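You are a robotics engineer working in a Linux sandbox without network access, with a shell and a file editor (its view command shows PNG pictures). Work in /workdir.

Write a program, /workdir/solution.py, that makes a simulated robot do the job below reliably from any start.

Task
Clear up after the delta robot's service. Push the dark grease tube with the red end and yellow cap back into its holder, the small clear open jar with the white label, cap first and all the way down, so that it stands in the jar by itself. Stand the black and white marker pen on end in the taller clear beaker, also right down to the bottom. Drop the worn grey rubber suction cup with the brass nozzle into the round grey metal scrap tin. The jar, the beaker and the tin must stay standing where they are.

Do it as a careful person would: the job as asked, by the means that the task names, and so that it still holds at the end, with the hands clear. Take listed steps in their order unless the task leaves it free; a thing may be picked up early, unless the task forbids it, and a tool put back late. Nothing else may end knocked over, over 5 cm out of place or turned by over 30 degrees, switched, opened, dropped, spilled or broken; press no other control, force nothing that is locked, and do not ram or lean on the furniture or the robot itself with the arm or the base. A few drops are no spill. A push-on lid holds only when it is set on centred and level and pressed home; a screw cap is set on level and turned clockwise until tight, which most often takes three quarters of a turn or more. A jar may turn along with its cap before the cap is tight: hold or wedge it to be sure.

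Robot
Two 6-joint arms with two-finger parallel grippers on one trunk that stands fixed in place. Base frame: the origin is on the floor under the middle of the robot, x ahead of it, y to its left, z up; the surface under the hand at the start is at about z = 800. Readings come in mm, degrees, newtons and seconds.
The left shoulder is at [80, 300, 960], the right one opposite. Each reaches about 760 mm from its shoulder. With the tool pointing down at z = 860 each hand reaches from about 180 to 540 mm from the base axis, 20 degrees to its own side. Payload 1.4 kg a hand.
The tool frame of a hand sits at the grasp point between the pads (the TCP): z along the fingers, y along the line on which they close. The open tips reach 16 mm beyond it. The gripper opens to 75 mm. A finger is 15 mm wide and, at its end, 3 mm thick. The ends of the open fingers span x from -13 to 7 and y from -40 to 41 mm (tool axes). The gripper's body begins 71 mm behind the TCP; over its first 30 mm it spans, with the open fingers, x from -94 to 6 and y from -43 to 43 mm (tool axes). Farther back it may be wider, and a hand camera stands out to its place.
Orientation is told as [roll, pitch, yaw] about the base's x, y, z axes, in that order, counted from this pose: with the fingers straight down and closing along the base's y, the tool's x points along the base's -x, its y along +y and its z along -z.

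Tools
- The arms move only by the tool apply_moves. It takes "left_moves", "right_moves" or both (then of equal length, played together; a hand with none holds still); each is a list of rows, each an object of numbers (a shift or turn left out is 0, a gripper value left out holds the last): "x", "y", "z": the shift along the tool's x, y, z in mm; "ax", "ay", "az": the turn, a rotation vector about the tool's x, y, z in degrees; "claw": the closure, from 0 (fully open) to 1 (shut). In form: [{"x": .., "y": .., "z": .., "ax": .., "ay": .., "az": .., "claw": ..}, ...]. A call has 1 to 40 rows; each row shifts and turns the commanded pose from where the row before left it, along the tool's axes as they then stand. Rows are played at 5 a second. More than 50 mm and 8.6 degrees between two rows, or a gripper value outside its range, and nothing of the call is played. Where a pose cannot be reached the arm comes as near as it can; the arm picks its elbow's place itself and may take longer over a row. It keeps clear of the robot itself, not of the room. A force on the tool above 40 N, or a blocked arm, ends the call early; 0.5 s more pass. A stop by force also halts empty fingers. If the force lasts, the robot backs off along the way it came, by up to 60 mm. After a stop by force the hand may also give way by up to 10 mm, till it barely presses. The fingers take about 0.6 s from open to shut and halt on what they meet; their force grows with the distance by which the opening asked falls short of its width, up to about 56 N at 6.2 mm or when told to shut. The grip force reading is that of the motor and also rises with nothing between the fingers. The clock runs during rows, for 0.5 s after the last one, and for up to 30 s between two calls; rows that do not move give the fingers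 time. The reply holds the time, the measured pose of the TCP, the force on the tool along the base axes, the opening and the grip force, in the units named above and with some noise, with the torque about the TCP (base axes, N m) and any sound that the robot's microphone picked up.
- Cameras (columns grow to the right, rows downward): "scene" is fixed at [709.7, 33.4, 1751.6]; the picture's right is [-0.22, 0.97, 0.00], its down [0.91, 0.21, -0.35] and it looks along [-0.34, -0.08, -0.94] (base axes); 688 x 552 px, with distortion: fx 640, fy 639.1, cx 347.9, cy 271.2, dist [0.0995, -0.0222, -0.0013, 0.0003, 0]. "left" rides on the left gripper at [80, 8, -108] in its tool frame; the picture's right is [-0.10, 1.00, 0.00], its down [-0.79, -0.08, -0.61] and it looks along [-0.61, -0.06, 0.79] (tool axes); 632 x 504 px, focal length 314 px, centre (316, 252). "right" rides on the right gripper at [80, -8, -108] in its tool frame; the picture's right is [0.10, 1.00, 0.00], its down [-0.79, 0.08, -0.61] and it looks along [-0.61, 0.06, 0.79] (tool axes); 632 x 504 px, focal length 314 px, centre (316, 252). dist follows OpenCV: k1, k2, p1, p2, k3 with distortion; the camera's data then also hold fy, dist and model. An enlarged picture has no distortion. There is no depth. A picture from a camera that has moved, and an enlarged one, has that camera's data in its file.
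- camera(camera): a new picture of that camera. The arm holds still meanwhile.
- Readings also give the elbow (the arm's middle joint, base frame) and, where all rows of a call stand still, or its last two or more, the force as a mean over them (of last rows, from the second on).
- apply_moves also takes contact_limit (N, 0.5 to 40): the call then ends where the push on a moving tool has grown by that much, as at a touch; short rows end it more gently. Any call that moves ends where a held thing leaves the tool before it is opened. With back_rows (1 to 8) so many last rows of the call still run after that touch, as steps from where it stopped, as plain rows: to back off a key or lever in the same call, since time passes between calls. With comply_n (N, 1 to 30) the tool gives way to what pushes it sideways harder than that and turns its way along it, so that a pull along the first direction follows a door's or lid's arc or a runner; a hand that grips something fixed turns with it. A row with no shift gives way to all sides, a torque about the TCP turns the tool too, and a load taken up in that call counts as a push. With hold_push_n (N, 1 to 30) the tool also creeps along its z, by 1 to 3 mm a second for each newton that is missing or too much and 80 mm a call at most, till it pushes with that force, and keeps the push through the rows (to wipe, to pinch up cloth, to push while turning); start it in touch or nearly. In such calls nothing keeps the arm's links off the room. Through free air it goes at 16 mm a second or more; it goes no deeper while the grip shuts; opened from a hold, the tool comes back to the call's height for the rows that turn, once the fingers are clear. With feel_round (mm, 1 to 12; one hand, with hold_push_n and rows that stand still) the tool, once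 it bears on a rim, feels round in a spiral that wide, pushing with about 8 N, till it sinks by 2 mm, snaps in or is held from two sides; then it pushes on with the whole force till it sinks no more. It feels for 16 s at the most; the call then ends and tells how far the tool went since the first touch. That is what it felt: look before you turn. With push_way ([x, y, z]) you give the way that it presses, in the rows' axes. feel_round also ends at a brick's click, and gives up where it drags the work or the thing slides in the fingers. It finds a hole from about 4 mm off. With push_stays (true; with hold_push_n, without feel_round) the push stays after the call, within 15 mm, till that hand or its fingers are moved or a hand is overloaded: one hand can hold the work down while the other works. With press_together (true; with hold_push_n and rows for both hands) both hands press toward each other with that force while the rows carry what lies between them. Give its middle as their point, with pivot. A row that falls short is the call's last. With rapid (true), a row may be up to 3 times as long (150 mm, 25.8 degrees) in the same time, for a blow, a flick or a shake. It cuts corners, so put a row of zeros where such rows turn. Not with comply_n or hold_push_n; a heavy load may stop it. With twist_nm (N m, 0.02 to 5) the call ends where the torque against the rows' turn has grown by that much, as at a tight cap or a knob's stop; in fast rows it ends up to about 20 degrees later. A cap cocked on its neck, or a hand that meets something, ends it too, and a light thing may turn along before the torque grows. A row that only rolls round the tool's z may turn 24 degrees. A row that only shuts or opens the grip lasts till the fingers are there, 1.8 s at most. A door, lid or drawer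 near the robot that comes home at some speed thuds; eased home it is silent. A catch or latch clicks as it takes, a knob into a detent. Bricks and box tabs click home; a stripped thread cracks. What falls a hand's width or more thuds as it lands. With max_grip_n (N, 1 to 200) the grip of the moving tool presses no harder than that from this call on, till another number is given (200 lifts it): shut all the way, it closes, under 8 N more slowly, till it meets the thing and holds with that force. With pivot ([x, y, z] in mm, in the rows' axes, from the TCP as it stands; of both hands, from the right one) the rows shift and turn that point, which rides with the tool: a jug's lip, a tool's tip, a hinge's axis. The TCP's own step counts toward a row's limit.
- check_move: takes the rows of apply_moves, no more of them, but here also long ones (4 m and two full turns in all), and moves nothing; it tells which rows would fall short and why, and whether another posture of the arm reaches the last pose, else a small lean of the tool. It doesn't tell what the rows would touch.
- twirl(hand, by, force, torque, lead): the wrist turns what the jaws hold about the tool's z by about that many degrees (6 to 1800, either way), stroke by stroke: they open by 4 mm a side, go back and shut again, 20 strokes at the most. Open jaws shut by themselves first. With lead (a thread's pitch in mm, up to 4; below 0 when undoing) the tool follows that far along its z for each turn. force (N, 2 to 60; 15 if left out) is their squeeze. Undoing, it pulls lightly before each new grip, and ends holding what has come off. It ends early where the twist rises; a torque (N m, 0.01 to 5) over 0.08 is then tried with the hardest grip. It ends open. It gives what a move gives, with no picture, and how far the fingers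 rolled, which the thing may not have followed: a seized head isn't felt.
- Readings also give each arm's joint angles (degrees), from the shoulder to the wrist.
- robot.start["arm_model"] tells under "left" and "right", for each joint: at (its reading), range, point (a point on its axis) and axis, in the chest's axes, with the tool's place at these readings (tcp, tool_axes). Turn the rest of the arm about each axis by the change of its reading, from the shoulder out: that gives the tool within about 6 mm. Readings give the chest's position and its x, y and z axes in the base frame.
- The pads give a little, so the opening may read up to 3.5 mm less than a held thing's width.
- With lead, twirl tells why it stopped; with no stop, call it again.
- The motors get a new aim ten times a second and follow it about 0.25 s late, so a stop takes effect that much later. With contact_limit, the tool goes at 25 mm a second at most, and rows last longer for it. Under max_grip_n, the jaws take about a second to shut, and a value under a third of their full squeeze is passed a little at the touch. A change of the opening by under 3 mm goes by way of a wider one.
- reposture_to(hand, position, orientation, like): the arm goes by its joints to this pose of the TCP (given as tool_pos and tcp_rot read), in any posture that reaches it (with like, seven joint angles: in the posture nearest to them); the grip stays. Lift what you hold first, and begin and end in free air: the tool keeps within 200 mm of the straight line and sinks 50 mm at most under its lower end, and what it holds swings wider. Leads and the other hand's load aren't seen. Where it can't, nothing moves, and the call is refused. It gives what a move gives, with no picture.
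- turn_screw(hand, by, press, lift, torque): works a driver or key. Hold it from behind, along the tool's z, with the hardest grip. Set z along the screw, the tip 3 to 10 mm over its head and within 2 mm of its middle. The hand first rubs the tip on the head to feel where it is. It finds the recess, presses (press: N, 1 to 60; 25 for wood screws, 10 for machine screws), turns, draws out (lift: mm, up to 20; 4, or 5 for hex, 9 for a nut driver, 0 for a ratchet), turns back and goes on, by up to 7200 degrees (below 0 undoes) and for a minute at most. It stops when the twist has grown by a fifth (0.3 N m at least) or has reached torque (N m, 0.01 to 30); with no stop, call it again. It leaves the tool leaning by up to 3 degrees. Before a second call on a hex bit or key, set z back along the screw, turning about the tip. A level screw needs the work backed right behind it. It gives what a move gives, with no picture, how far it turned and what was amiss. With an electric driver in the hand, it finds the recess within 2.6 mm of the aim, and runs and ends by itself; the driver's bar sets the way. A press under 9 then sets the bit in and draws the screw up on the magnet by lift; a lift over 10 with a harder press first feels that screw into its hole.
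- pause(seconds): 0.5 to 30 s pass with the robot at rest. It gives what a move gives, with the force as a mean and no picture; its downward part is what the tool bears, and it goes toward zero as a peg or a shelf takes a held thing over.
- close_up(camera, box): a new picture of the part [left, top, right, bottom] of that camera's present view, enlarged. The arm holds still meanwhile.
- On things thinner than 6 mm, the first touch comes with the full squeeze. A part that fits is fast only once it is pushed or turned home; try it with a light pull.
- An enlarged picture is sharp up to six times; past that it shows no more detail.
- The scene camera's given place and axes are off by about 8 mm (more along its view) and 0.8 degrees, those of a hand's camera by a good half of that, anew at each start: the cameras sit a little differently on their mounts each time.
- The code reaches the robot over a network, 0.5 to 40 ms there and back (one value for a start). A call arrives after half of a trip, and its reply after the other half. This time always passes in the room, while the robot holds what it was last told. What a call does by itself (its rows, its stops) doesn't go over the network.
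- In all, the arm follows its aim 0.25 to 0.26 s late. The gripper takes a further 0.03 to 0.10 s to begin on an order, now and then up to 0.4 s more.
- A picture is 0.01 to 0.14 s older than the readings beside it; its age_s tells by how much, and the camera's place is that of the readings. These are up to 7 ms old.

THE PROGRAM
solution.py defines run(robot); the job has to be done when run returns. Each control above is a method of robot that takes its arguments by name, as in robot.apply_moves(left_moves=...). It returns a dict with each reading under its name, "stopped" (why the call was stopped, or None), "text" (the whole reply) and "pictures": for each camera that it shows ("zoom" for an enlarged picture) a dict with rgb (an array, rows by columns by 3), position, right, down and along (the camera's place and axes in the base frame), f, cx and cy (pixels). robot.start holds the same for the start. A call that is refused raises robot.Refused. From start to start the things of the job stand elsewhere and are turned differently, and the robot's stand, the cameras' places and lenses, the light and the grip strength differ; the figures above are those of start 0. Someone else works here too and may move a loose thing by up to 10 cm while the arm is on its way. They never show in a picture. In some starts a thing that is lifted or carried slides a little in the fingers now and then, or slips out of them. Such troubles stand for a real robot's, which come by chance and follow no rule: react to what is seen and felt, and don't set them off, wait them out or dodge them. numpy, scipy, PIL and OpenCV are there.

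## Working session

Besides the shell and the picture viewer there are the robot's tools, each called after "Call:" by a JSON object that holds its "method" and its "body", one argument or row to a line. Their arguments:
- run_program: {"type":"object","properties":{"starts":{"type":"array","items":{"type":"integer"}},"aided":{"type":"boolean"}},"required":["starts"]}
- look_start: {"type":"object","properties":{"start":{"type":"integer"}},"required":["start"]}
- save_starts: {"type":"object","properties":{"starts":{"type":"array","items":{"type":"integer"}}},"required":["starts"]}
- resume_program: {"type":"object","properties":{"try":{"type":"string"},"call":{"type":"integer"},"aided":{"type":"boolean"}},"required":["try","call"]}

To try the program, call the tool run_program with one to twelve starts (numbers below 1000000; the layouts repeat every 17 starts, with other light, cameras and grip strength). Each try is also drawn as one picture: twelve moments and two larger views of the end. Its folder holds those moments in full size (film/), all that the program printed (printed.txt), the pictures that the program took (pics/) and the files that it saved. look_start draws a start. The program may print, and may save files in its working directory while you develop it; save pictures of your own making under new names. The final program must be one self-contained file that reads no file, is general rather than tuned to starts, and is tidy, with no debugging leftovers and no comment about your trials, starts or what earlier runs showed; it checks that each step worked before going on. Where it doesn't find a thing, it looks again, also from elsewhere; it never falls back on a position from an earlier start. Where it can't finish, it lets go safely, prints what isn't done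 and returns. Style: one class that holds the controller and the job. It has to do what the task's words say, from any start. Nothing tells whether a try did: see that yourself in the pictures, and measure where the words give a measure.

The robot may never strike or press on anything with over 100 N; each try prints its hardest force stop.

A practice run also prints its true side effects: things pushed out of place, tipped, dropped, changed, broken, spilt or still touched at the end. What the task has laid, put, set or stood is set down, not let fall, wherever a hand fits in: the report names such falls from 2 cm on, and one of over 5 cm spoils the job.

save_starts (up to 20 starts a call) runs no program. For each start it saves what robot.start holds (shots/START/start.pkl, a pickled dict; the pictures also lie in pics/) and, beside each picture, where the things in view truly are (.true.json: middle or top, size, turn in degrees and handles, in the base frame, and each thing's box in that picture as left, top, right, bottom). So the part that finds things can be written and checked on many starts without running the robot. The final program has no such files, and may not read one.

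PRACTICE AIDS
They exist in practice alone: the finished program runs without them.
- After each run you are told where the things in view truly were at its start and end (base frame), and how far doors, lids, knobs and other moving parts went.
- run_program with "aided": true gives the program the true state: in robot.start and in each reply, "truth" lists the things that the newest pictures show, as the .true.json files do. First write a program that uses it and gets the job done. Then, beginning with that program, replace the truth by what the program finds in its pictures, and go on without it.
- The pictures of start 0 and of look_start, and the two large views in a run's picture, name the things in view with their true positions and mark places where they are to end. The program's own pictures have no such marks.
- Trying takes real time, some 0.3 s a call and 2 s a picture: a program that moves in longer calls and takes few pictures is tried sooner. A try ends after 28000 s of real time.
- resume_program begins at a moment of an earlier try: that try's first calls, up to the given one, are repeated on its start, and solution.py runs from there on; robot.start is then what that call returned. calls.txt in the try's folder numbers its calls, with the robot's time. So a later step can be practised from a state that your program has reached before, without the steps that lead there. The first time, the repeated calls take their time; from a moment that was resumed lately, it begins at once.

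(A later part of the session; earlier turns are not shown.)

```bash
cd /workdir && cat src/p2.py src/p3.py
```

```text
# Edges

def edge_kind(a, b):
    """How the edge between two paints shows: its kind, and +1 or -1 for the side that has more of it."""
    order = (("yellow", YELLOW), ("red", RED), ("black", DARK), ("grey", DARK), ("glass", DARK), ("print", EITHER))
    for paint, kind in order:
        if a != b and paint in (a, b) and {a, b} != {"red", "print"}:
            return kind, 1 if a == paint else -1
    return (EITHER, 1) if {a, b} == {"white", None} else (-1, 0)


def edges_of(name, points, across, kinds):
    weights = np.bincount(kinds)[kinds] ** -0.5 * np.where(kinds == EITHER, 0.7, 1)
    return Record(points=points, across=across, kinds=kinds, weights=weights / weights.sum(),
                  floor=0.2 if name == "beaker" else 1)


@lru_cache(8192)
def outline(name, eye):
    """The edges of a thing as seen from eye, in its own axes."""
    eye = np.array(eye)
    if name == "fingers":
        lines = [(FINGER + [0, FULL_GAP / 2, 0]) * [1, side, 1] for side in (1, -1)]
        lines = np.stack([lines[0], lines[1][::-1]])
        along = np.repeat(np.diff(lines, axis=1).reshape(-1, 3), 4, 0)
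        points = np.repeat(lines[:, :-1].reshape(-1, 3), 4, 0) + along * (np.arange(len(along))[:, None] % 4 + 0.5) / 4
        return edges_of(name, points, unit(np.cross(along, points - eye)), np.full(len(points), DARK))
    if name == "jar":
        points, tangents = circle(JAR_RING[1], JAR_RING[0], JAR_RING[0], 60)
        return edges_of(name, points, unit(np.cross(tangents, points - eye)), np.full(60, LINE))
    z, wide, thick = profile(name)
    parts = [circle(*row, int(12 + row[1] * 1.2)) for row in zip(z, wide, thick)]
    for i in np.flatnonzero(np.diff(z) > 3):
        low, tangents = circle(z[i], wide[i], thick[i], 180)
        along = circle(z[i + 1], wide[i + 1], thick[i + 1], 180)[0] - low
        count = int(np.ceil((z[i + 1] - z[i]) / 6))
        for share in (np.arange(count) + 0.5) / count:
            points = low + share * along
            facing = (np.cross(tangents, along) * (eye - points)).sum(1) > 0
            limb = facing != np.roll(facing, 1)
            parts.append((points[limb], unit(along[limb])))
    points, tangents = (np.concatenate(part) for part in zip(*parts))
    across = unit(np.cross(tangents, points - eye))
    paints = [row[3] for row in SHAPES[name]] + [None]
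    sides = [paint_seen(name, eye, points + way * across) for way in (0.7, -0.7)]
    kinds, signs = np.array([edge_kind(paints[a], paints[b]) for a, b in zip(*sides)]).T
    if name in OPAQUE_WALL:
        rim = (points[:, 2] == z[-1]) & (kinds < 0)
        kinds[rim], signs[rim] = EITHER, 1
    spots = np.round(unit(points - eye) * np.linalg.norm(eye - middle(name)) / 2)
    keep = np.flatnonzero(kinds >= 0)
    keep = keep[np.unique(np.c_[spots, kinds][keep], axis=0, return_index=True)[1]]
    return edges_of(name, points[keep], (across * signs[:, None])[keep], kinds[keep])


def edges_seen(name, pose, rounding, others=()):
    """The outline of a thing at a pose in the camera's axes; what other things (name, pose) hide gets no weight."""
    eye = inv(pose)[:3, 3] - middle(name)
    step = 2 ** np.round(np.log2(np.linalg.norm(eye) * rounding))
    edges = outline(name, tuple(np.round(eye / step) * step + middle(name)))
    weights = edges.weights.copy()
    for other, place in others:
        weights[hides(other, inv(place)[:3, 3], apply(inv(place) @ pose, edges.points))] = 0
    return Record(**{**vars(edges), "weights": weights})


# Pictures

def make_view(picture):
    """A picture, scaled so that plain light surfaces read 1, with its camera and a mask of what is free to see."""
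    rgb = picture["rgb"].astype(np.float32)
    sample = rgb[::4, ::4].reshape(-1, 3)
    tint = np.log(sample[:, ::2] + 8) - np.log(sample[:, 1:2] + 8)
    plain = sample[(np.abs(tint).max(1) < 0.25) & (sample[:, 1] > np.percentile(sample[:, 1], 55))]
    rgb /= np.median(plain, axis=0) if len(plain) > 50 else rgb.mean() + 1
    free = np.zeros(rgb.shape[:2], np.uint8)
    free[3:-3, 3:-3] = 1
    axes = Rotation.from_matrix(np.c_[picture["right"], picture["down"], picture["along"]]).as_matrix()
    return Record(rgb=rgb, free=free, given=frame(axes, picture["position"]), f=picture["f"], cx=picture["cx"],
                  fy=picture.get("fy", picture["f"]), cy=picture["cy"], dist=picture.get("dist", np.zeros(5)))


def pixels(view, points):
    """Where points, given in the camera's axes, lie in its picture."""
    depth = np.maximum(points[..., 2], 1e-3)
    x, y = points[..., 0] / depth, points[..., 1] / depth
    k1, k2, p1, p2, k3 = view.dist
    r = np.minimum(x * x + y * y, 2.0)
    gain = 1 + r * (k1 + r * (k2 + r * k3))
    x, y = x * gain + 2 * p1 * x * y + p2 * (r + 2 * x * x), y * gain + p1 * (r + 2 * y * y) + 2 * p2 * x * y
    return np.clip(np.stack([view.f * x + view.cx - 0.5, view.fy * y + view.cy - 0.5], -1), -9000, 9000)


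def cover(view, balls, margin):
    """Marks what the hull of these balls, given in the camera's axes, hides."""
    ways = unit(np.array(np.meshgrid(*[(-1, 0, 1)] * 3)).reshape(3, -1).T)
    points = (balls[:, None, :3] + (balls[:, None, 3:] + margin) * ways).reshape(-1, 3)
    points = points[points[:, 2] > 10]
    if len(points):
        cv2.fillConvexPoly(view.free, cv2.convexHull(pixels(view, points).astype(np.int32)), 0)


def facing_sheet(centre):
    """A sheet through a point in the camera's axes, square to the line of sight."""
    z = unit(centre)
    x = unit(np.cross([0, 1, 0], z))
    return frame(np.c_[x, np.cross(z, x), z], centre)


def cut_out(view, sheet, half, grain):
    """The picture laid on a square sheet (a pose in the camera's axes), grain mm to a pixel, with its slopes."""
    size = int(half / grain)
    ticks = np.arange(-size, size + 1) * grain
    x, y = np.meshgrid(ticks, ticks)
    where = pixels(view, apply(sheet, np.stack([x, y, 0 * x], -1))).astype(np.float32)
    dense = np.clip(np.linalg.norm(where[size, size + 1] - where[size, size]), 0.1, 10)
    source = cv2.GaussianBlur(view.rgb, (0, 0), 0.45 * dense) if dense > 1.3 else view.rgb
    blur = max(1.0, 1.0 / dense)
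    rgb = cv2.remap(source, where, None, cv2.INTER_CUBIC, borderMode=cv2.BORDER_REPLICATE)
    rgb = cv2.GaussianBlur(rgb, (0, 0), blur * 0.8)
    level = cv2.GaussianBlur(rgb.mean(2), (0, 0), 6 * blur) + 0.15
    mixed = rgb @ MIX.T
    dx, dy = (cv2.Sobel(mixed, cv2.CV_32F, *order) * (blur * 0.4) / level[..., None] for order in ((1, 0), (0, 1)))
    width = max(blur * 0.7, 1.0 / grain)
    red = cv2.GaussianBlur(mixed[..., RED], (0, 0), width)
    bends = [cv2.Sobel(red, cv2.CV_32F, *order) * (width ** 2 * -1.5) / level for order in ((2, 0), (1, 1), (0, 2))]
    return Record(rgb=rgb, free=cv2.remap(view.free, where, None, cv2.INTER_NEAREST), dx=dx, dy=dy, bends=bends,
                  sheet=sheet, grain=grain, size=size, blur=blur, maps={})


def on_sheet(sheet, points):
    """Where points, given in the camera's axes, appear on a sheet."""
    back = inv(sheet)
    eye = back[:3, 3]
    rays = apply(back, points) - eye
    return eye[:2] - rays[..., :2] * eye[2] / rays[..., 2:]


def drawn(patch, pose, edges):
    """The places and the normals of edges in a patch."""
    points, across = apply(pose, edges.points), edges.across @ pose[:3, :3].T
    spots, ahead, aside = on_sheet(patch.sheet, np.stack([points, points + np.cross(unit(points), across), points + across]))
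    normals = unit(ahead - spots)[:, ::-1] * [1, -1]
    return spots / patch.grain + patch.size, normals * np.sign((normals * (aside - spots)).sum(1))[:, None]


def response(patch, kind, nx, ny, floor, pick=lambda image: image):
    """How strong an edge of this kind and normal is, and how well it fits, from 0 to 1."""
    if kind == LINE:
        xx, xy, yy = (pick(image) for image in patch.bends)
        strength = xx * nx * nx + 2 * xy * nx * ny + yy * ny * ny
        total = np.abs(xx + yy) + np.abs(xx + yy - strength)
    else:
        dx, dy = (pick(image[..., kind % EITHER]) for image in (patch.dx, patch.dy))
        strength, total = dx * nx + dy * ny, np.hypot(dx, dy)
        strength = np.abs(strength) if kind == EITHER else strength
    return strength, np.clip(strength / (total + 1e-6), 0, 1) ** 4 * total ** 2 / (total ** 2 + (floor * FAINT[kind]) ** 2)


def slide(patch, pose, edges, reach):
    """Slides edges over a patch by up to reach; gives the best score and its shift along the sheet."""
    spots, normals = drawn(patch, pose, edges)
    ways = np.round(np.arctan2(normals[:, 1], normals[:, 0]) / (np.pi / 8)).astype(int) % 16
    reach = int(reach / patch.grain)
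    total = np.zeros((2 * reach + 1, 2 * reach + 1), np.float32)
    inside = (np.abs(spots - patch.size).max(1) < patch.size - reach) & (edges.weights > 0)
    rows = np.c_[np.round(spots), ways, edges.kinds][inside].astype(int).tolist()
    for (x, y, way, kind), weight in zip(rows, edges.weights[inside].tolist()):
        key = kind, way, edges.floor
        if key not in patch.maps:
            fit = response(patch, kind, float(np.cos(way * np.pi / 8)), float(np.sin(way * np.pi / 8)), edges.floor)[1]
            patch.maps[key] = np.where(patch.free > 0, cv2.dilate(fit, np.ones((2, 2))), 0.25).astype(np.float32)
        total += weight * patch.maps[key][y - reach:y + reach + 1, x - reach:x + reach + 1]
    y, x = np.unravel_index(total.argmax(), total.shape)
    return total[y, x] + 0.25 * edges.weights[~inside].sum(), np.array([x - reach, y - reach, 0]) * patch.grain


def trace(patch, pose, edges, reach):
    """Looks for each edge within reach; gives the planes through the camera that hold it, its fit and its weight."""
    spots, normals = drawn(patch, pose, edges)
    reach = max(reach / patch.grain, 1.5 * patch.blur)
    steps = np.linspace(-reach, reach, 2 * int(reach * 2) + 1)
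    where = (spots[:, None] + steps[:, None] * normals[:, None]).astype(np.float32)
    strength, fit = np.zeros((2,) + where.shape[:2])
    for kind in set(edges.kinds):
        own = edges.kinds == kind
        strength[own], fit[own] = response(patch, kind, normals[own, :1], normals[own, 1:], edges.floor,
                                           lambda image: cv2.remap(image, where[own], None, cv2.INTER_LINEAR))
    free = cv2.remap(patch.free, where, None, cv2.INTER_NEAREST)[:, len(steps) // 2]
    left, centre, right = strength[:, :-2], strength[:, 1:-1], strength[:, 2:]
    peaks = ((centre >= left) & (centre > right)) * fit[:, 1:-1]
    best = (peaks * np.sqrt(np.abs(centre)) / (1 + (steps[1:-1] / reach) ** 2)).argmax(1)
    left, centre, right, peaks = (a[np.arange(len(best)), best] for a in (left, centre, right, peaks))
    fraction = np.clip(0.5 * (right - left) / (2 * centre - left - right + 1e-9), -1, 1)
    found = spots + (steps[best + 1] + (steps[1] - steps[0]) * fraction)[:, None] * normals
    ends = [apply(patch.sheet, np.c_[(p - patch.size) * patch.grain, np.zeros(len(p))])
            for p in (found, found + normals[:, ::-1] * [1, -1])]
    return unit(np.cross(*ends)), peaks, edges.weights * free


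def sight_doubt(name, pose):
    """The covariance of a thing's apparent distance from a camera, which its size tells only roughly."""
    sight = np.r_[0.02 * (inv(pose)[:3, 3] - middle(name)), 0, 0, 0]
    return np.outer(sight, sight)


def match(view, name, expected, doubt, others=()):
    """Fits a thing near its expected pose in the camera's axes, within doubt (a covariance about its middle).

    Gives the pose, how firmly the edges hold it and which way they pull, the share of them in sight and their score.
    """
    centre = middle(name)
    spot = apply(expected, centre)
    if spot[2] < 30 or np.abs(pixels(view, spot) / view.free.shape[::-1] - 0.5).max() > 0.75:
        return Record(seen=0, score=0)
    sheet = facing_sheet(spot)
    aside = sheet[:3, :2].T @ expected[:3, :3]
    edges = edges_seen(name, expected, 0.05, others)
    spots = on_sheet(sheet, apply(expected, edges.points))
    size = min(np.abs(spots).max() * 1.15 + 10, 180)
    reach = min(3 * np.sqrt(np.linalg.eigvalsh(aside @ doubt[:3, :3] @ aside.T).max()) + 3, 110)
    patch = cut_out(view, sheet, size + reach, 1.5)
    firmness = np.linalg.inv(doubt)

    def posed(change):
        return expected @ around(centre, twist(change))

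    draws = np.random.default_rng(0).standard_normal((12, 6)) @ np.linalg.cholesky(doubt).T
    draws[:, :3] -= draws[:, :3] @ aside.T @ aside
    smear = np.percentile(np.abs(on_sheet(sheet, apply(posed(draws), edges.points)) - spots), 90)
    change, scale = np.zeros(6), 1.0
    while True:
        tried = []
        for guess in change + scale * np.r_[np.zeros((1, 6)), draws, -draws][:25 if smear * scale > 1.5 else 1]:
            pose = posed(guess)
            score, shift = slide(patch, pose, edges if smear < 8 else edges_seen(name, pose, 0.15, others), reach)
            guess[:3] += shift[:2] @ aside * np.linalg.norm(apply(pose, centre)) / np.linalg.norm(spot)
            tried.append((score - 0.002 * min(guess @ firmness @ guess, 50), guess))
        change, scale, reach = max(tried, key=lambda entry: entry[0])[1], scale * 0.45, min(reach, 4 + smear * scale)
        if smear * scale < 1.5:
            break

    pose = posed(change)
    noise = max(0.5, 0.6 * np.linalg.norm(spot) / view.f)
    patch = cut_out(view, facing_sheet(apply(pose, centre)), size, 0.6)
    for reach in (3, 2, 1.5, 1.2):
        edges = edges_seen(name, pose, 0.02, others)
        planes, fit, weights = trace(patch, pose, edges, reach)
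        for _ in range(3):
            misses, normals = (apply(pose, edges.points) * planes).sum(1), planes @ pose[:3, :3]
            slopes = np.c_[normals, np.radians(np.cross(edges.points - centre, normals))]
            trust = 12 * weights * fit ** 2 / (noise ** 2 + (misses / reach * 1.5) ** 2)
            held_by, pull = slopes.T * trust @ slopes, -slopes.T @ (trust * misses)
            change = untwist(around(-centre, inv(expected) @ pose))
            step = np.linalg.solve(held_by + firmness, pull - firmness @ change)
            pose = pose @ around(centre, twist(step))
    score = (weights * fit / (1 + (misses / (2 * noise)) ** 4)).sum() / (weights.sum() + 0.03)
    return Record(pose=pose, firmness=held_by, pull=pull - held_by @ step, seen=weights.sum(), score=score)


def tray_coloured(rgb):
    red, green, blue = np.moveaxis(rgb, -1, 0)
    return (red > 1.6 * green + 0.05) | (blue > 1.12 * green + 0.05)


def is_tray(view, name, pose):
    """Whether a match at this pose in the camera's axes shows a tray's colour where the thing has none."""
    z, wide, thick = profile(name)
    heights = np.linspace(2, z[-1] - 2, 24)
    rings = zip(heights, 0.6 * np.interp(heights, z, wide), 0.6 * np.interp(heights, z, thick))
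    points = np.concatenate([circle(*ring, 6)[0] for ring in rings])
    plain = np.array([row[3] != "red" for row in SHAPES[name]])[paint_seen(name, inv(pose)[:3, 3], points)]
    where = pixels(view, apply(pose, points)).astype(np.float32)[None]
    return (tray_coloured(cv2.remap(view.rgb, where, None, cv2.INTER_LINEAR)[0]) & plain).mean() > 0.18


def sweep(view, camera, name, poses):
    """Tries a thing in these resting poses all over the workspace; yields the places, best first."""
    (near, far), (right, left) = WORKSPACE
    height = poses[0, 2, 3] + poses[0, 2, 2] * length(name) / 2
    sheet = inv(camera) @ shifted([(near + far) / 2, (right + left) / 2, height])
    patch = cut_out(view, sheet, (left - right) / 2 + 200, 2.0)
    relief = np.abs(apply(poses[0], outline(name, (300, 300, 900)).points)[:, 2] - height).max()
    reach = np.clip(3 * (camera[2, 3] - height) / (relief + 1), 15, 100)
    found = []
    for x in np.arange(near + reach, far + reach, 2 * reach):
        for y in np.arange(right + reach, left + reach, 2 * reach):
            cell = np.round(on_sheet(sheet, apply(inv(camera), [x, y, height])) / patch.grain).astype(int) + patch.size
            span = int(reach / patch.grain)
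            if patch.free[cell[1] - span:cell[1] + span, cell[0] - span:cell[0] + span].any():
                for pose in inv(camera) @ shifted([x, y, 0]) @ poses:
                    score, shift = slide(patch, pose, edges_seen(name, pose, 0.15), reach + 2)
                    found.append((score, shifted(shift) @ camera @ pose))
    places = []
    for _, pose in sorted(found, key=lambda entry: -entry[0]):
        spot = apply(pose, middle(name))
        if sum(np.linalg.norm(spot - apply(other, middle(name))) < 25 for other in places) < min(len(poses), 2):
            places.append(pose)
            yield pose


# Arms

def motions(arm, angles):
    """How each link has moved from where the arm's model has it, at these joint angles."""
    links = around(arm.points, turned((angles - arm.at)[..., None] * arm.axes))
    for joint in range(1, 6):
        links[..., joint, :, :] = links[..., joint - 1, :, :] @ links[..., joint, :, :]
    return links


def tool_at(arm, angles):
    return motions(arm, angles)[..., 5, :, :] @ arm.tool


def make_arm(model, chest):
    """The six real joints of an arm, restated with the tool straight down so that all axes lie along the base's."""
    at, limits, points, axes = (np.delete(np.array(model[key], float), 2, 0) for key in ("at", "range", "point", "axis"))
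    axes_of_tool = Rotation.from_matrix(np.transpose(model["tool_axes"])).as_matrix()
    arm = Record(at=at, points=points + chest, axes=unit(axes), tool=frame(axes_of_tool, np.add(model["tcp"], chest)))
    square = np.array([0, 30, 90, 60, 90, 0.0])
    links = motions(arm, square)
    points = apply(links, arm.points[:, None])[:, 0]
    points[4:] = points[5, 0], points[0, 1], points[4, 2]
    return Record(at=square, points=points, axes=np.round((links[:, :3, :3] @ arm.axes[..., None])[..., 0]),
                  tool=links[5] @ arm.tool, limits=limits)


def solve(arm, poses):
    """The joint angles, elbow up, that bring the tool to these poses."""
    motion = poses @ inv(arm.tool)
    wrist = apply(motion, arm.points[5]) - arm.points[0]
    swing = np.degrees(np.arctan2(wrist[..., 1], wrist[..., 0]))
    rest = about("z", -swing) @ motion
    tip = np.arctan2(rest[..., 0, 2], rest[..., 2, 2])
    side, roll = -np.arcsin(np.clip(rest[..., 1, 2], -1, 1)), np.arctan2(rest[..., 1, 0], rest[..., 1, 1])
    flat = (arm.points - arm.points[0]) @ [1, 0, 1j]
    upper, fore, last = np.diff(flat[1:5])
    span = np.hypot(wrist[..., 0], wrist[..., 1]) + 1j * wrist[..., 2] - last * np.exp(-1j * tip) - flat[1]
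    bend = np.arccos(np.clip((abs(span) ** 2 - abs(upper) ** 2 - abs(fore) ** 2) / (2 * abs(upper * fore)), -1, 1))
    elbow = bend + np.angle(fore / upper)
    shoulder = np.angle((upper + fore * np.exp(-1j * elbow)) / span)
    turns = np.stack([np.radians(swing), shoulder, elbow, tip - shoulder - elbow, side, roll], -1)
    return arm.at + np.degrees(turns) * arm.axes.sum(1)


def slack(arm, angles):
    """How many degrees are left to the nearest joint limit or to a nearly straight elbow."""
    straight = angles[..., 2] - arm.at[2] - np.degrees(np.angle(np.divide(*np.diff(arm.points[3:0:-1] @ [1, 0, 1j]))))
    return np.minimum(np.minimum(angles - arm.limits[:, 0], arm.limits[:, 1] - angles).min(-1), (straight - 15) / 2)


def torques(arm, angles):
    """The torque of the arm's own weight on each joint, in N m."""
    links = motions(arm, angles)
    centres = np.r_[arm.points[:1], (arm.points[1:3] + arm.points[2:4]) / 2, arm.points[4:], [apply(arm.tool, [-40, 0, -85])]]
    centres, points = (apply(links, p[:, None])[:, 0] / 1000 for p in (centres, arm.points))
    weights = np.outer([0, 1.4, 1.0, 0.45, 0.4, 0.7], -9.81 * UP)
    return np.array([np.cross(centres[j:] - points[j], weights[j:]).sum(0) @ links[j, :3, :3] @ arm.axes[j] for j in range(6)])


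def hand_parts(gap):
    """The convex parts of a hand in its tool frame, each as balls (x, y, z, radius)."""
    parts = []
    for side in (1, -1):
        rods = [np.linspace((tip, 3, 13, 3), (root, 12, -60, 12), 8) for tip, root in ((4, -5), (0, -28), (-2, -50), (-3, -72))]
        parts.append((np.concatenate(rods) + [0, gap / 2, 0, 0]) * [1, side, 1, 1])
    body = [(x, y, -88, 20) for x in (-13, -44, -74) for y in (-32, 0, 32)]
    motor, stalk = [(-44, 0, -125, 35), (-44, 0, -167, 38)], np.linspace((5, 0, -128, 11), (62, 0, -118, 11), 4)
    return parts + [np.array(part, float) for part in (body, motor, stalk, [(*HAND_CAMERA, 20)])]


def placed(pose, balls):
    centres = apply(pose, balls[..., :3])
    return np.concatenate([centres, np.broadcast_to(balls[..., 3:], centres.shape[:-1] + (1,))], -1)


def arm_parts(arm, angles, gap):
    """The convex parts of an arm and its hand in the base frame."""
    links = motions(arm, angles)
    parts = [placed(links[..., 5, :, :] @ arm.tool, part) for part in hand_parts(gap)]
    for joint, count in ((1, 5), (2, 7), (3, 2)):
        rod = np.c_[np.linspace(arm.points[joint], arm.points[joint + 1], count), np.full(count, 40)]
        parts.append(placed(links[..., joint, :, :], rod))
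    return parts
```

```bash
cd /workdir && cat src/p4.py
```

```text
# Grasps

# Mean and deviation of each arm's errors: its camera's mount, its foot, its joints' zeros, their give under
# the arm's weight (degrees for each N m), and the play of the tool, which changes as the arm moves.
ARM_ERRORS = {
    "mount": (np.zeros(6), [2.7, 2.7, 6, 0.35, 0.35, 0.35]),
    "foot": ([0, 0, 0, 0, -0.5, 0], [6, 6, 6, 0.7, 0.7, 0.6]),
    "zeros": (np.zeros(6), [0.3, 0.8, 1.7, 1.7, 1.7, 1.7]),
    "give": ([0, 0.04, 0.06, 0.2, 0.65, 0], [0.01, 0.1, 0.12, 0.3, 0.45, 0.4]),
    "play": (np.zeros(6), [2, 2, 2, 0.25, 0.25, 0.25]),
}
SCENE_ERRORS = (9, 9, 18, 0.9, 0.9, 0.9)
HELD_DOUBT, SLID_DOUBT = (2, 1, 2, 2, 3, 2), (7, 1.5, 7, 2, 6, 2)
# Where along its axis a thing may be held, and with what force.
HOLDS = {"tube": (105,), "pen": (18, 117), "cup": (30, 21)}
CRAMPED_HOLDS = {"tube": (12, 45, 75), "pen": (10, 25, 45, 68, 90, 110, 125), "cup": (21,)}
SQUEEZE = {"tube": 25, "pen": 30, "cup": 25}
# How a thing may lean and how far over its holder's floor it may be let go, and how much the fingers then open.
SETTINGS = {"tube": ((0,), (0,)), "pen": ((-15, -7, 0, 7, 15), (0,)), "cup": (range(-110, 31, 10), (12, 22, 34, 46, 60))}
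RELEASE = {"tube": 30, "pen": 24, "cup": 14}
STANDOFF, HOVER, PRESS, ATTEMPTS = 70, 40, 6, 8
# The control panel's top, with how far its case and its keys reach beyond that top's edges.
PANEL = Record(width=239, height=62, rim=7, corners=((9, 10, 2), (-17, -16, 14)))
MAP_CORNER, MAP_CELL, TRAY_HEIGHT = np.array([320, -200]), 4, 32
# The least score of a match that is believed.
GOOD = {"tube": 0.42, "pen": 0.55, "cup": 0.45, "jar": 0.4, "beaker": 0.6, "tin": 0.38}


def headings_for(name, pose):
    """The headings from which level fingers can close on a thing."""
    if abs(pose[2, 2]) < 0.8:
        return bearing(pose[:3, 2]) + np.arange(0, 360, 15 if name == "cup" else 180)
    return bearing(pose[:3, 0]) + np.arange(0, 360, 90) if name == "tube" else np.arange(0, 360, 15)


def grasp_pose(name, pose, heading, pitch, roll, hold):
    """The tool round a thing, hold mm along its axis, with the fingertips just off what it rests on."""
    tool = shifted(apply(pose, np.multiply.outer(hold, UP))) @ about("z", heading) @ about("x", roll) @ pointing(0, pitch)
    tips = apply(tool, [[6, 0, 15], [-4, 0, 15]])[..., 2].min(-1) - abs(tool[..., 2, 1]) * profile(name)[1].max() * 0.8
    return backed(tool, np.maximum(max(lowest(name, pose), TABLE) + 2 - tips, 0) / -tool[..., 2, 2])


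def width_in(name, held):
    """The width between the pads of a thing that lies at this pose in the tool frame."""
    z, wide, thick = profile(name)
    back = inv(held)
    wide, thick = (np.interp(back[2, 3], z, half) for half in (wide, thick))
    return 42.0 if name == "cup" else 2 * np.hypot(wide * back[0, 1], thick * back[1, 1])


def backed(pose, distance):
    return pose @ shifted(np.multiply.outer(distance, -UP))


def raised(pose, height):
    return shifted(np.multiply.outer(height, UP)) @ pose


def withdrawn(tool):
    return raised(backed(tool, 55), 12)


def centred(name, held):
    """A thing's pose in the tool frame once the fingers have drawn it squarely between them."""
    if name == "cup":
        return shifted([0, -apply(held, middle(name))[1], 0]) @ held
    crossing = apply(held, UP * inv(held)[2, 3])
    squared = turned(np.degrees(np.cross(held[:3, 2], unit(held[:3, 2] * [1, 0, 1]))))
    return shifted([0, -crossing[1], 0]) @ around(crossing, squared) @ held


def foot_of(name, held):
    """The point of a held thing that goes over the middle of its holder, and the way up from it, in the tool frame."""
    if name == "cup":
        return apply(held, middle(name)), -UP
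    if name == "pen" and inv(held)[2, 3] < length(name) / 2:
        return apply(held, UP * length(name)), -held[:3, 2]
    return held[:3, 3], held[:3, 2]


def setting_pose(name, held, holder, heading, lean, drop):
    """The tool that holds a thing, leaning by lean, drop mm over the middle of its holder's floor."""
    foot, up = foot_of(name, held)
    ahead = unit(np.cross([0, 1, 0], up))
    tool = about("z", heading) @ about("y", lean) @ frame(np.array([ahead, np.cross(up, ahead), up]))
    place = holder[:3, 3] - apply(tool, foot)
    place[..., 2] = holder[2, 3] + FLOOR + drop - lowest(name, tool @ held)
    return shifted(place) @ tool


def poses_inside(name, holder):
    """The poses that the tube or the pen may take in its holder, and the deviations round them."""
    if name == "tube":
        poses, deviations = about("z", np.arange(0, 180, 30)), (4, 4, 2, 4, 4, 10)
    else:
        poses = np.r_[np.eye(4)[None], about("z", np.arange(0, 360, 45)) @ shifted([-11, 0, 3]) @ about("y", 21)]
        poses, deviations = np.r_[poses, poses @ around(middle(name), about("x", 180))], (6, 6, 2, 5, 5, 1)
    return shifted(holder[:3, 3] + UP * FLOOR) @ poses, deviations


def stands_inside(name, pose, holder):
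    """Whether a thing at this pose stands on its holder's floor: the tube on its cap, the pen on either end."""
    ends = apply(pose, np.outer([0, length(name)], UP)) - holder[:3, 3]
    foot = ends[ends[:, 2].argmin() if name == "pen" else 0]
    return foot[2] < FLOOR + 15 and np.linalg.norm(foot[:2]) < profile(HOLDERS[name])[1, 0] and abs(pose[2, 2]) > 0.8


def crowding(room):
    """The cost of little clearance."""
    return np.maximum(22 - room, 0) ** 2 / 15


def other_hand(hand):
    return "left" if hand == "right" else "right"


def grid(*choices):
    return [axis.ravel() for axis in np.meshgrid(*choices)]


# Surroundings

def panel_in(view, camera):
    """The pose of the end of the control panel's dark top, found by the light rim round it."""
    sheet = inv(camera) @ shifted([600, -260, TABLE + PANEL.height])
    steps, half = np.linspace(-1, 1, 30), PANEL.width / 2
    sides = [np.c_[half * steps, 0 * steps], *(np.c_[half * side + 0 * steps, 80 * (steps - 1)] for side in (1, -1))]
    points = np.pad(np.concatenate(sides), ((0, 0), (0, 1)))
    inward = np.repeat([[0, -1, 0], [-1, 0, 0], [1, 0, 0]], len(steps), 0)
    kinds = np.full(2 * len(points), DARK)
    edges = edges_of("panel", np.r_[points, points - PANEL.rim * inward], np.r_[inward, -inward], kinds)
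    patch = cut_out(view, sheet, 340, 2.0)
    fits = [(*slide(patch, sheet @ turn, edges, 160), turn) for turn in about("z", np.arange(-4, 5))]
    _, shift, turn = max(fits, key=lambda fit: fit[0])
    return camera @ sheet @ shifted(shift) @ turn


def distance_to_panel(points):
    """How far points, given in the panel's axes, are from its case and from the field of its keys."""
    beyond = np.stack([np.abs(points[..., 0]) - PANEL.width / 2, points[..., 1], points[..., 2]], -1)
    return np.min([np.linalg.norm(np.maximum(beyond - corner, 0), axis=-1) for corner in PANEL.corners], 0)


def trays_in(view, camera, things):
    """A map of the distances to the red and blue trays."""
    view = Record(**{**vars(view), "free": cv2.erode(view.free, np.ones((7, 7)))})
    for name, pose in things.items():
        cover(view, placed(inv(camera) @ pose, filling(name)), 16)
    coloured = view.free * tray_coloured(cv2.GaussianBlur(view.rgb, (0, 0), 1))
    x, y = MAP_CORNER[:, None, None] + MAP_CELL * np.mgrid[:130, :200]
    where = pixels(view, apply(inv(camera), np.stack([x, y, np.full(x.shape, TABLE + TRAY_HEIGHT - 7)], -1)))
    marked = cv2.remap(coloured, where.astype(np.float32), None, cv2.INTER_NEAREST)
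    marked, free = cv2.morphologyEx(marked, cv2.MORPH_OPEN, np.ones((3, 3))), np.ones(x.shape, np.uint8)
    for hull in map(cv2.convexHull, cv2.findContours(marked, cv2.RETR_EXTERNAL, cv2.CHAIN_APPROX_SIMPLE)[0]):
        if hull[:, 0, 1].min() > 5 and cv2.contourArea(hull) > 200:
            cv2.fillConvexPoly(free, hull, 0)
    return MAP_CELL * np.clip(cv2.distanceTransform(free, cv2.DIST_L2, 5) - 1, 0, 100)


def dark_spot(view, tin):
    """The radius of the largest dark spot on the light floor of the tin, whose pose is given in the camera's axes."""
    patch = cut_out(view, tin @ shifted(UP * FLOOR), 70, 1.0)
    y, x = np.mgrid[-70:71, -70:71]
    floor = np.stack([x, y, np.full(x.shape, FLOOR)], -1).reshape(-1, 3)
    seen = (np.hypot(x, y) < 41) & (patch.free > 0) & ~hides("tin", inv(tin)[:3, 3], floor).reshape(x.shape)
    grey = patch.rgb.mean(2)
    light = np.median(grey[np.hypot(x, y) > 65]) + np.percentile(np.r_[grey[seen], 0], 90)
    dark = seen & (grey < 0.35 * light)
    _, labels, sizes, _ = cv2.connectedComponentsWithStats((~dark).astype(np.uint8))
    nozzle = sizes[labels, cv2.CC_STAT_AREA] < 300
    return cv2.distanceTransform((dark | nozzle).astype(np.uint8), cv2.DIST_L2, 5).max()


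class Job:
    """The controller: what it knows of the robot and the things, how it looks and moves, and the job itself."""

    def __init__(self, robot):
        self.robot = robot
        start = robot.start
        self.arms = {hand: make_arm(start["arm_model"][hand], np.array(start["chest position"])) for hand in HANDS}
        blocks = {"scene": (np.zeros(6), SCENE_ERRORS), **{name: (np.zeros(6), np.ones(6)) for name in SHAPES},
                  **{(hand, part): errors for hand in HANDS for part, errors in ARM_ERRORS.items()}}
        self.slots = {key: slice(6 * i, 6 * i + 6) for i, key in enumerate(blocks)}
        self.state = np.concatenate([mean for mean, _ in blocks.values()])
        self.doubt = np.diag(np.concatenate([deviation for _, deviation in blocks.values()]) ** 2)
        self.things, self.taken_from, self.put_away, self.reading, self.gap, self.grip = {}, {}, set(), {}, {}, {}
        self.panel = self.trays = None
        self.read(start)
        self.aim = dict(self.reading)
        self.lenses = {camera: make_view(picture) for camera, picture in start["pictures"].items()}
        self.mounts = {hand: inv(self.reading[hand]) @ self.lenses[hand].given for hand in HANDS}

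    # What is believed

    def read(self, reply):
        for hand in HANDS:
            turn = Rotation.from_euler("xyz", reply[hand + "_tcp_rot"], degrees=True).as_matrix() @ DOWNWARD
            reading = frame(turn, reply[hand + "_tool_pos"])
            shift, angle = apart(self.reading.get(hand, reading), reading)
            kept, slot = np.exp(-shift / 150 - angle / 40), self.slots[hand, "play"]
            self.state[slot] *= kept
            self.doubt[slot] *= kept
            self.doubt[:, slot] *= kept
            self.doubt[slot, slot] += np.diag(np.square(ARM_ERRORS["play"][1])) * (1 - kept ** 2)
            self.reading[hand], self.gap[hand] = reading, reply[hand + "_finger_gap"]

    def tool(self, hand, state=None, reading=None):
        """Where the tool truly is when it reads so."""
        arm, state = self.arms[hand], self.state if state is None else state
        foot, zeros, give, play = (state[..., self.slots[hand, part]] for part in ("foot", "zeros", "give", "play"))
        angles = solve(arm, self.reading[hand] if reading is None else reading)
        bent = tool_at(arm, angles + zeros + give * torques(arm, angles))
        return around(arm.points[0], twist(foot)) @ bent @ twist(play)

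    def reading_for(self, hand, pose):
        reading = pose
        for _ in range(3):
            reading = reading @ inv(self.tool(hand, reading=reading)) @ pose
        return reading

    def camera(self, camera, state=None):
        state = self.state if state is None else state
        if camera == "scene":
            return self.lenses[camera].given @ twist(state[..., self.slots[camera]])
        return self.tool(camera, state) @ self.mounts[camera] @ twist(state[..., self.slots[camera, "mount"]])

    def pose(self, name, state=None):
        state = self.state if state is None else state
        thing = self.things[name]
        pose = thing.pose @ around(middle(name), twist(state[..., self.slots[name]]))
        return self.tool(thing.hand, state) @ pose if thing.hand else pose

    def in_camera(self, camera, name, state):
        pose = self.tool(camera, state) if name == "fingers" else self.pose(name, state)
        return inv(self.camera(camera, state)) @ pose

    def holding(self, name):
        """The hand that holds a thing, or None."""
        return self.things[name].hand if name in self.things else None

    def load(self, hand):
        """The name of what this hand holds and its pose in the tool frame, or None."""
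        for name, thing in self.things.items():
            if thing.hand == hand:
                return name, inv(self.tool(hand)) @ self.pose(name)
        return None

    def own_axes(self, name, pose, deviations):
        """The covariance, in a thing's own axes, of deviations along and about the axes that its pose is given in."""
        axes = np.kron(np.eye(2), pose[:3, :3])
        doubt = axes.T * np.square(deviations) @ axes
        if name != "tube":
            doubt[5], doubt[:, 5], doubt[5, 5] = 0, 0, 0.01
        return doubt

    def believe(self, name, pose, deviations, hand=None):
        """Starts afresh on a thing; a held thing's pose is given in its hand's tool frame."""
        slot = self.slots[name]
        self.things[name] = Record(pose=pose, hand=hand)
        self.state[slot], self.doubt[slot], self.doubt[:, slot] = 0, 0, 0
        self.loosen(name, deviations)

    def loosen(self, name, deviations):
        slot = self.slots[name]
        self.doubt[slot, slot] += self.own_axes(name, self.things[name].pose, deviations)

    def linearise(self, view, name, pose, state):
        """How a thing should lie off this pose in a camera, how that varies with the state, and its covariance."""
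        probes = state + 0.01 * np.eye(len(state) + 1, len(state), -1)
        offsets = untwist(around(-middle(name), inv(pose) @ self.in_camera(view.camera, name, probes)))
        slopes = (offsets[1:] - offsets[0]).T / 0.01
        unmodelled = np.eye(6) * 0.01 if name == "fingers" else np.eye(6) * 0.12 + sight_doubt(name, pose)
        return offsets[0], slopes, slopes @ self.doubt @ slopes.T + unmodelled

    def absorb(self, view, name, found, gate=30):
        """Takes a match into the filter, unless it is too far from what is believed."""
        state = self.state
        for _ in range(3):
            offset, slopes, spread = self.linearise(view, name, found.pose, state)
            offset = offset + slopes @ (self.state - state)
            firmness = np.linalg.inv(spread)
            left = np.linalg.inv(found.firmness + firmness)
            change = left @ (found.pull - found.firmness @ offset)
            gain = self.doubt @ slopes.T @ firmness
            state = self.state + gain @ change
        if change @ firmness @ change + (offset + change) @ found.firmness @ (offset + change) > gate:
            return False
        self.state, self.doubt = state, self.doubt - gain @ (spread - left) @ gain.T
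        self.doubt = (self.doubt + self.doubt.T) / 2
        return True

    # Looking

    def picture(self, camera, name=None):
        """A new view, enlarged round a thing if one is named, with the robot masked out."""
        if name:
            lens, centre = self.lenses[camera], apply(self.in_camera(camera, name, self.state), middle(name))
            size = np.array(lens.free.shape[::-1])
            half = size / 2 * np.clip((extent(name) + 40) * lens.f / max(centre[2], 1) / (size[1] / 2), 0.2, 1)
            spot = np.clip(pixels(lens, centre), half, size - half)
            box = [int(edge) for edge in np.r_[spot - half, spot + half]]
            view = make_view(self.robot.close_up(camera=camera, box=box)["pictures"]["zoom"])
        else:
            view = make_view(self.robot.camera(camera=camera)["pictures"][camera])
        return self.masked(view, camera)

    def masked(self, view, camera):
        view.camera = camera
        if camera in HANDS:
            self.reading[camera] = view.given @ inv(self.mounts[camera])
        for hand, arm in self.arms.items():
            tool = self.tool(hand)
            if hand == camera:
                parts = [placed(tool, part) for part in hand_parts(self.gap[hand])[:4]]
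            else:
                parts = arm_parts(arm, solve(arm, tool), self.gap[hand])
            for part in parts:
                cover(view, placed(inv(self.camera(camera)), part), 1 if hand == camera else 6)
        return view

    def screens(self, view, name):
        """The other things, which may hide this one, as (name, pose in the camera's axes)."""
        others = [(other, self.pose(other)) for other in self.things if other not in (name, "beaker")]
        return [(other, inv(self.camera(view.camera)) @ pose) for other, pose in others + [("panel", self.panel)]]

    def fit(self, view, name, leeway=None):
        """Matches a thing round where it is believed to be, with more leeway if given."""
        expected = self.in_camera(view.camera, name, self.state)
        spread = self.linearise(view, name, expected, self.state)[2]
        if leeway is not None:
            spread = spread + self.own_axes(name, self.things[name].pose, leeway)
        return match(view, name, expected, spread, [] if name == "fingers" else self.screens(view, name))

    def learn(self, view, skip=()):
        """Refines the beliefs from all things that show clearly in a view, the clearest first."""
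        fits = {name: self.fit(view, name) for name in self.things if name not in skip}
        clear = [name for name, found in fits.items() if found.seen > 0.5 and found.score > GOOD[name] + 0.05]
        for name in sorted(clear, key=lambda name: -fits[name].seen * (fits[name].score - GOOD[name])):
            self.absorb(view, name, fits[name], gate=20)

    def check(self, view, name):
        """Tells whether a thing is "there", has "moved" a little, is "gone", or is "hidden" in this view."""
        leeway = (8, 1, 8, 2, 10, 2) if self.things[name].hand else (12, 12, 0.5, 0.5, 0.5, 8)
        near, wide = self.fit(view, name), self.fit(view, name, leeway)
        better = wide.seen > 0.35 and wide.score > max(near.score + 0.1, GOOD[name] + 0.05)
        if not better and near.seen > 0.25 and near.score > GOOD[name] and self.absorb(view, name, near):
            return "there"
        if wide.seen > 0.35 and wide.score > GOOD[name] + 0.05:
            self.loosen(name, np.multiply(leeway, 2))
            self.absorb(view, name, wide, gate=np.inf)
            return "moved"
        missing = near.score < GOOD[name] * (1 if view.camera == "scene" else 0.6)
        return "gone" if missing and near.seen > (0.3 if self.holding(name) else 0.6) else "hidden"

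    def candidates(self, view, name, poses, deviations, scaled=True):
        """Matches a thing round each of these poses, at a free scale or not; gives the plausible fits, best first."""
        camera, screens, ranked = self.camera(view.camera), self.screens(view, name), []
        for pose in poses:
            expected = inv(camera) @ pose
            doubt = self.own_axes(name, pose, deviations) + scaled * sight_doubt(name, expected)
            found = match(view, name, expected, doubt, screens)
            if found.seen > 0.35 and found.score > GOOD[name] * 0.8:
                ranked.append((found.score * found.seen ** 0.3, camera @ found.pose))
        return sorted(ranked, key=lambda entry: -entry[0])

    def confirm(self, camera, name, pose, deviations):
        """Believes a thing to be at a pose if an enlarged picture bears that out."""
        self.believe(name, pose, deviations)
        view = self.picture(camera, name)
        expected = self.in_camera(camera, name, self.state)
        doubt = self.own_axes(name, pose, np.minimum(deviations, (4, 4, 4, 8, 8, 8))) + sight_doubt(name, expected)
        found = match(view, name, expected, doubt, self.screens(view, name))
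        if found.seen > 0.35 and found.score > GOOD[name] and self.absorb(view, name, found, gate=np.inf):
            return True
        del self.things[name]
        return False

    def is_plausible(self, view, name, pose):
        """Whether a match is neither in a holder's place, nor in the panel's, nor a part of a tray."""
        spot = apply(pose, middle(name))
        for holder in self.things.keys() & HOLDERS.values():
            if np.linalg.norm((spot - self.pose(holder)[:3, 3])[:2]) < profile(holder)[1, 0]:
                return False
        if name in HOLDERS and is_tray(view, name, inv(self.camera(view.camera)) @ pose):
            return False
        return distance_to_panel(apply(inv(self.panel), spot)) > 0

    def find(self, view, name):
        """Searches the whole workspace in a view for a thing at rest."""
        self.things.pop(name, None)
        ranked = []
        for poses in resting(name):
            places = sweep(view, self.camera(view.camera), name, poses)
            places = islice((pose for pose in places if self.is_plausible(view, name, pose)), 5)
            fits = self.candidates(view, name, places, (2, 2, 0.3, 0.7, 0.7, 7))
            ranked += [(score, pose) for score, pose in fits if self.is_plausible(view, name, pose)]
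            if ranked and max(score for score, _ in ranked) > GOOD[name] + 0.15:
                break
        for _, pose in sorted(ranked, key=lambda entry: -entry[0])[:3]:
            level = 0.3 if abs(pose[2, 2]) > 0.95 or name == "pen" else 5
            if self.confirm(view.camera, name, settled(name, pose), (40, 40, level, level, level, 10)):
                return True
        return False
```

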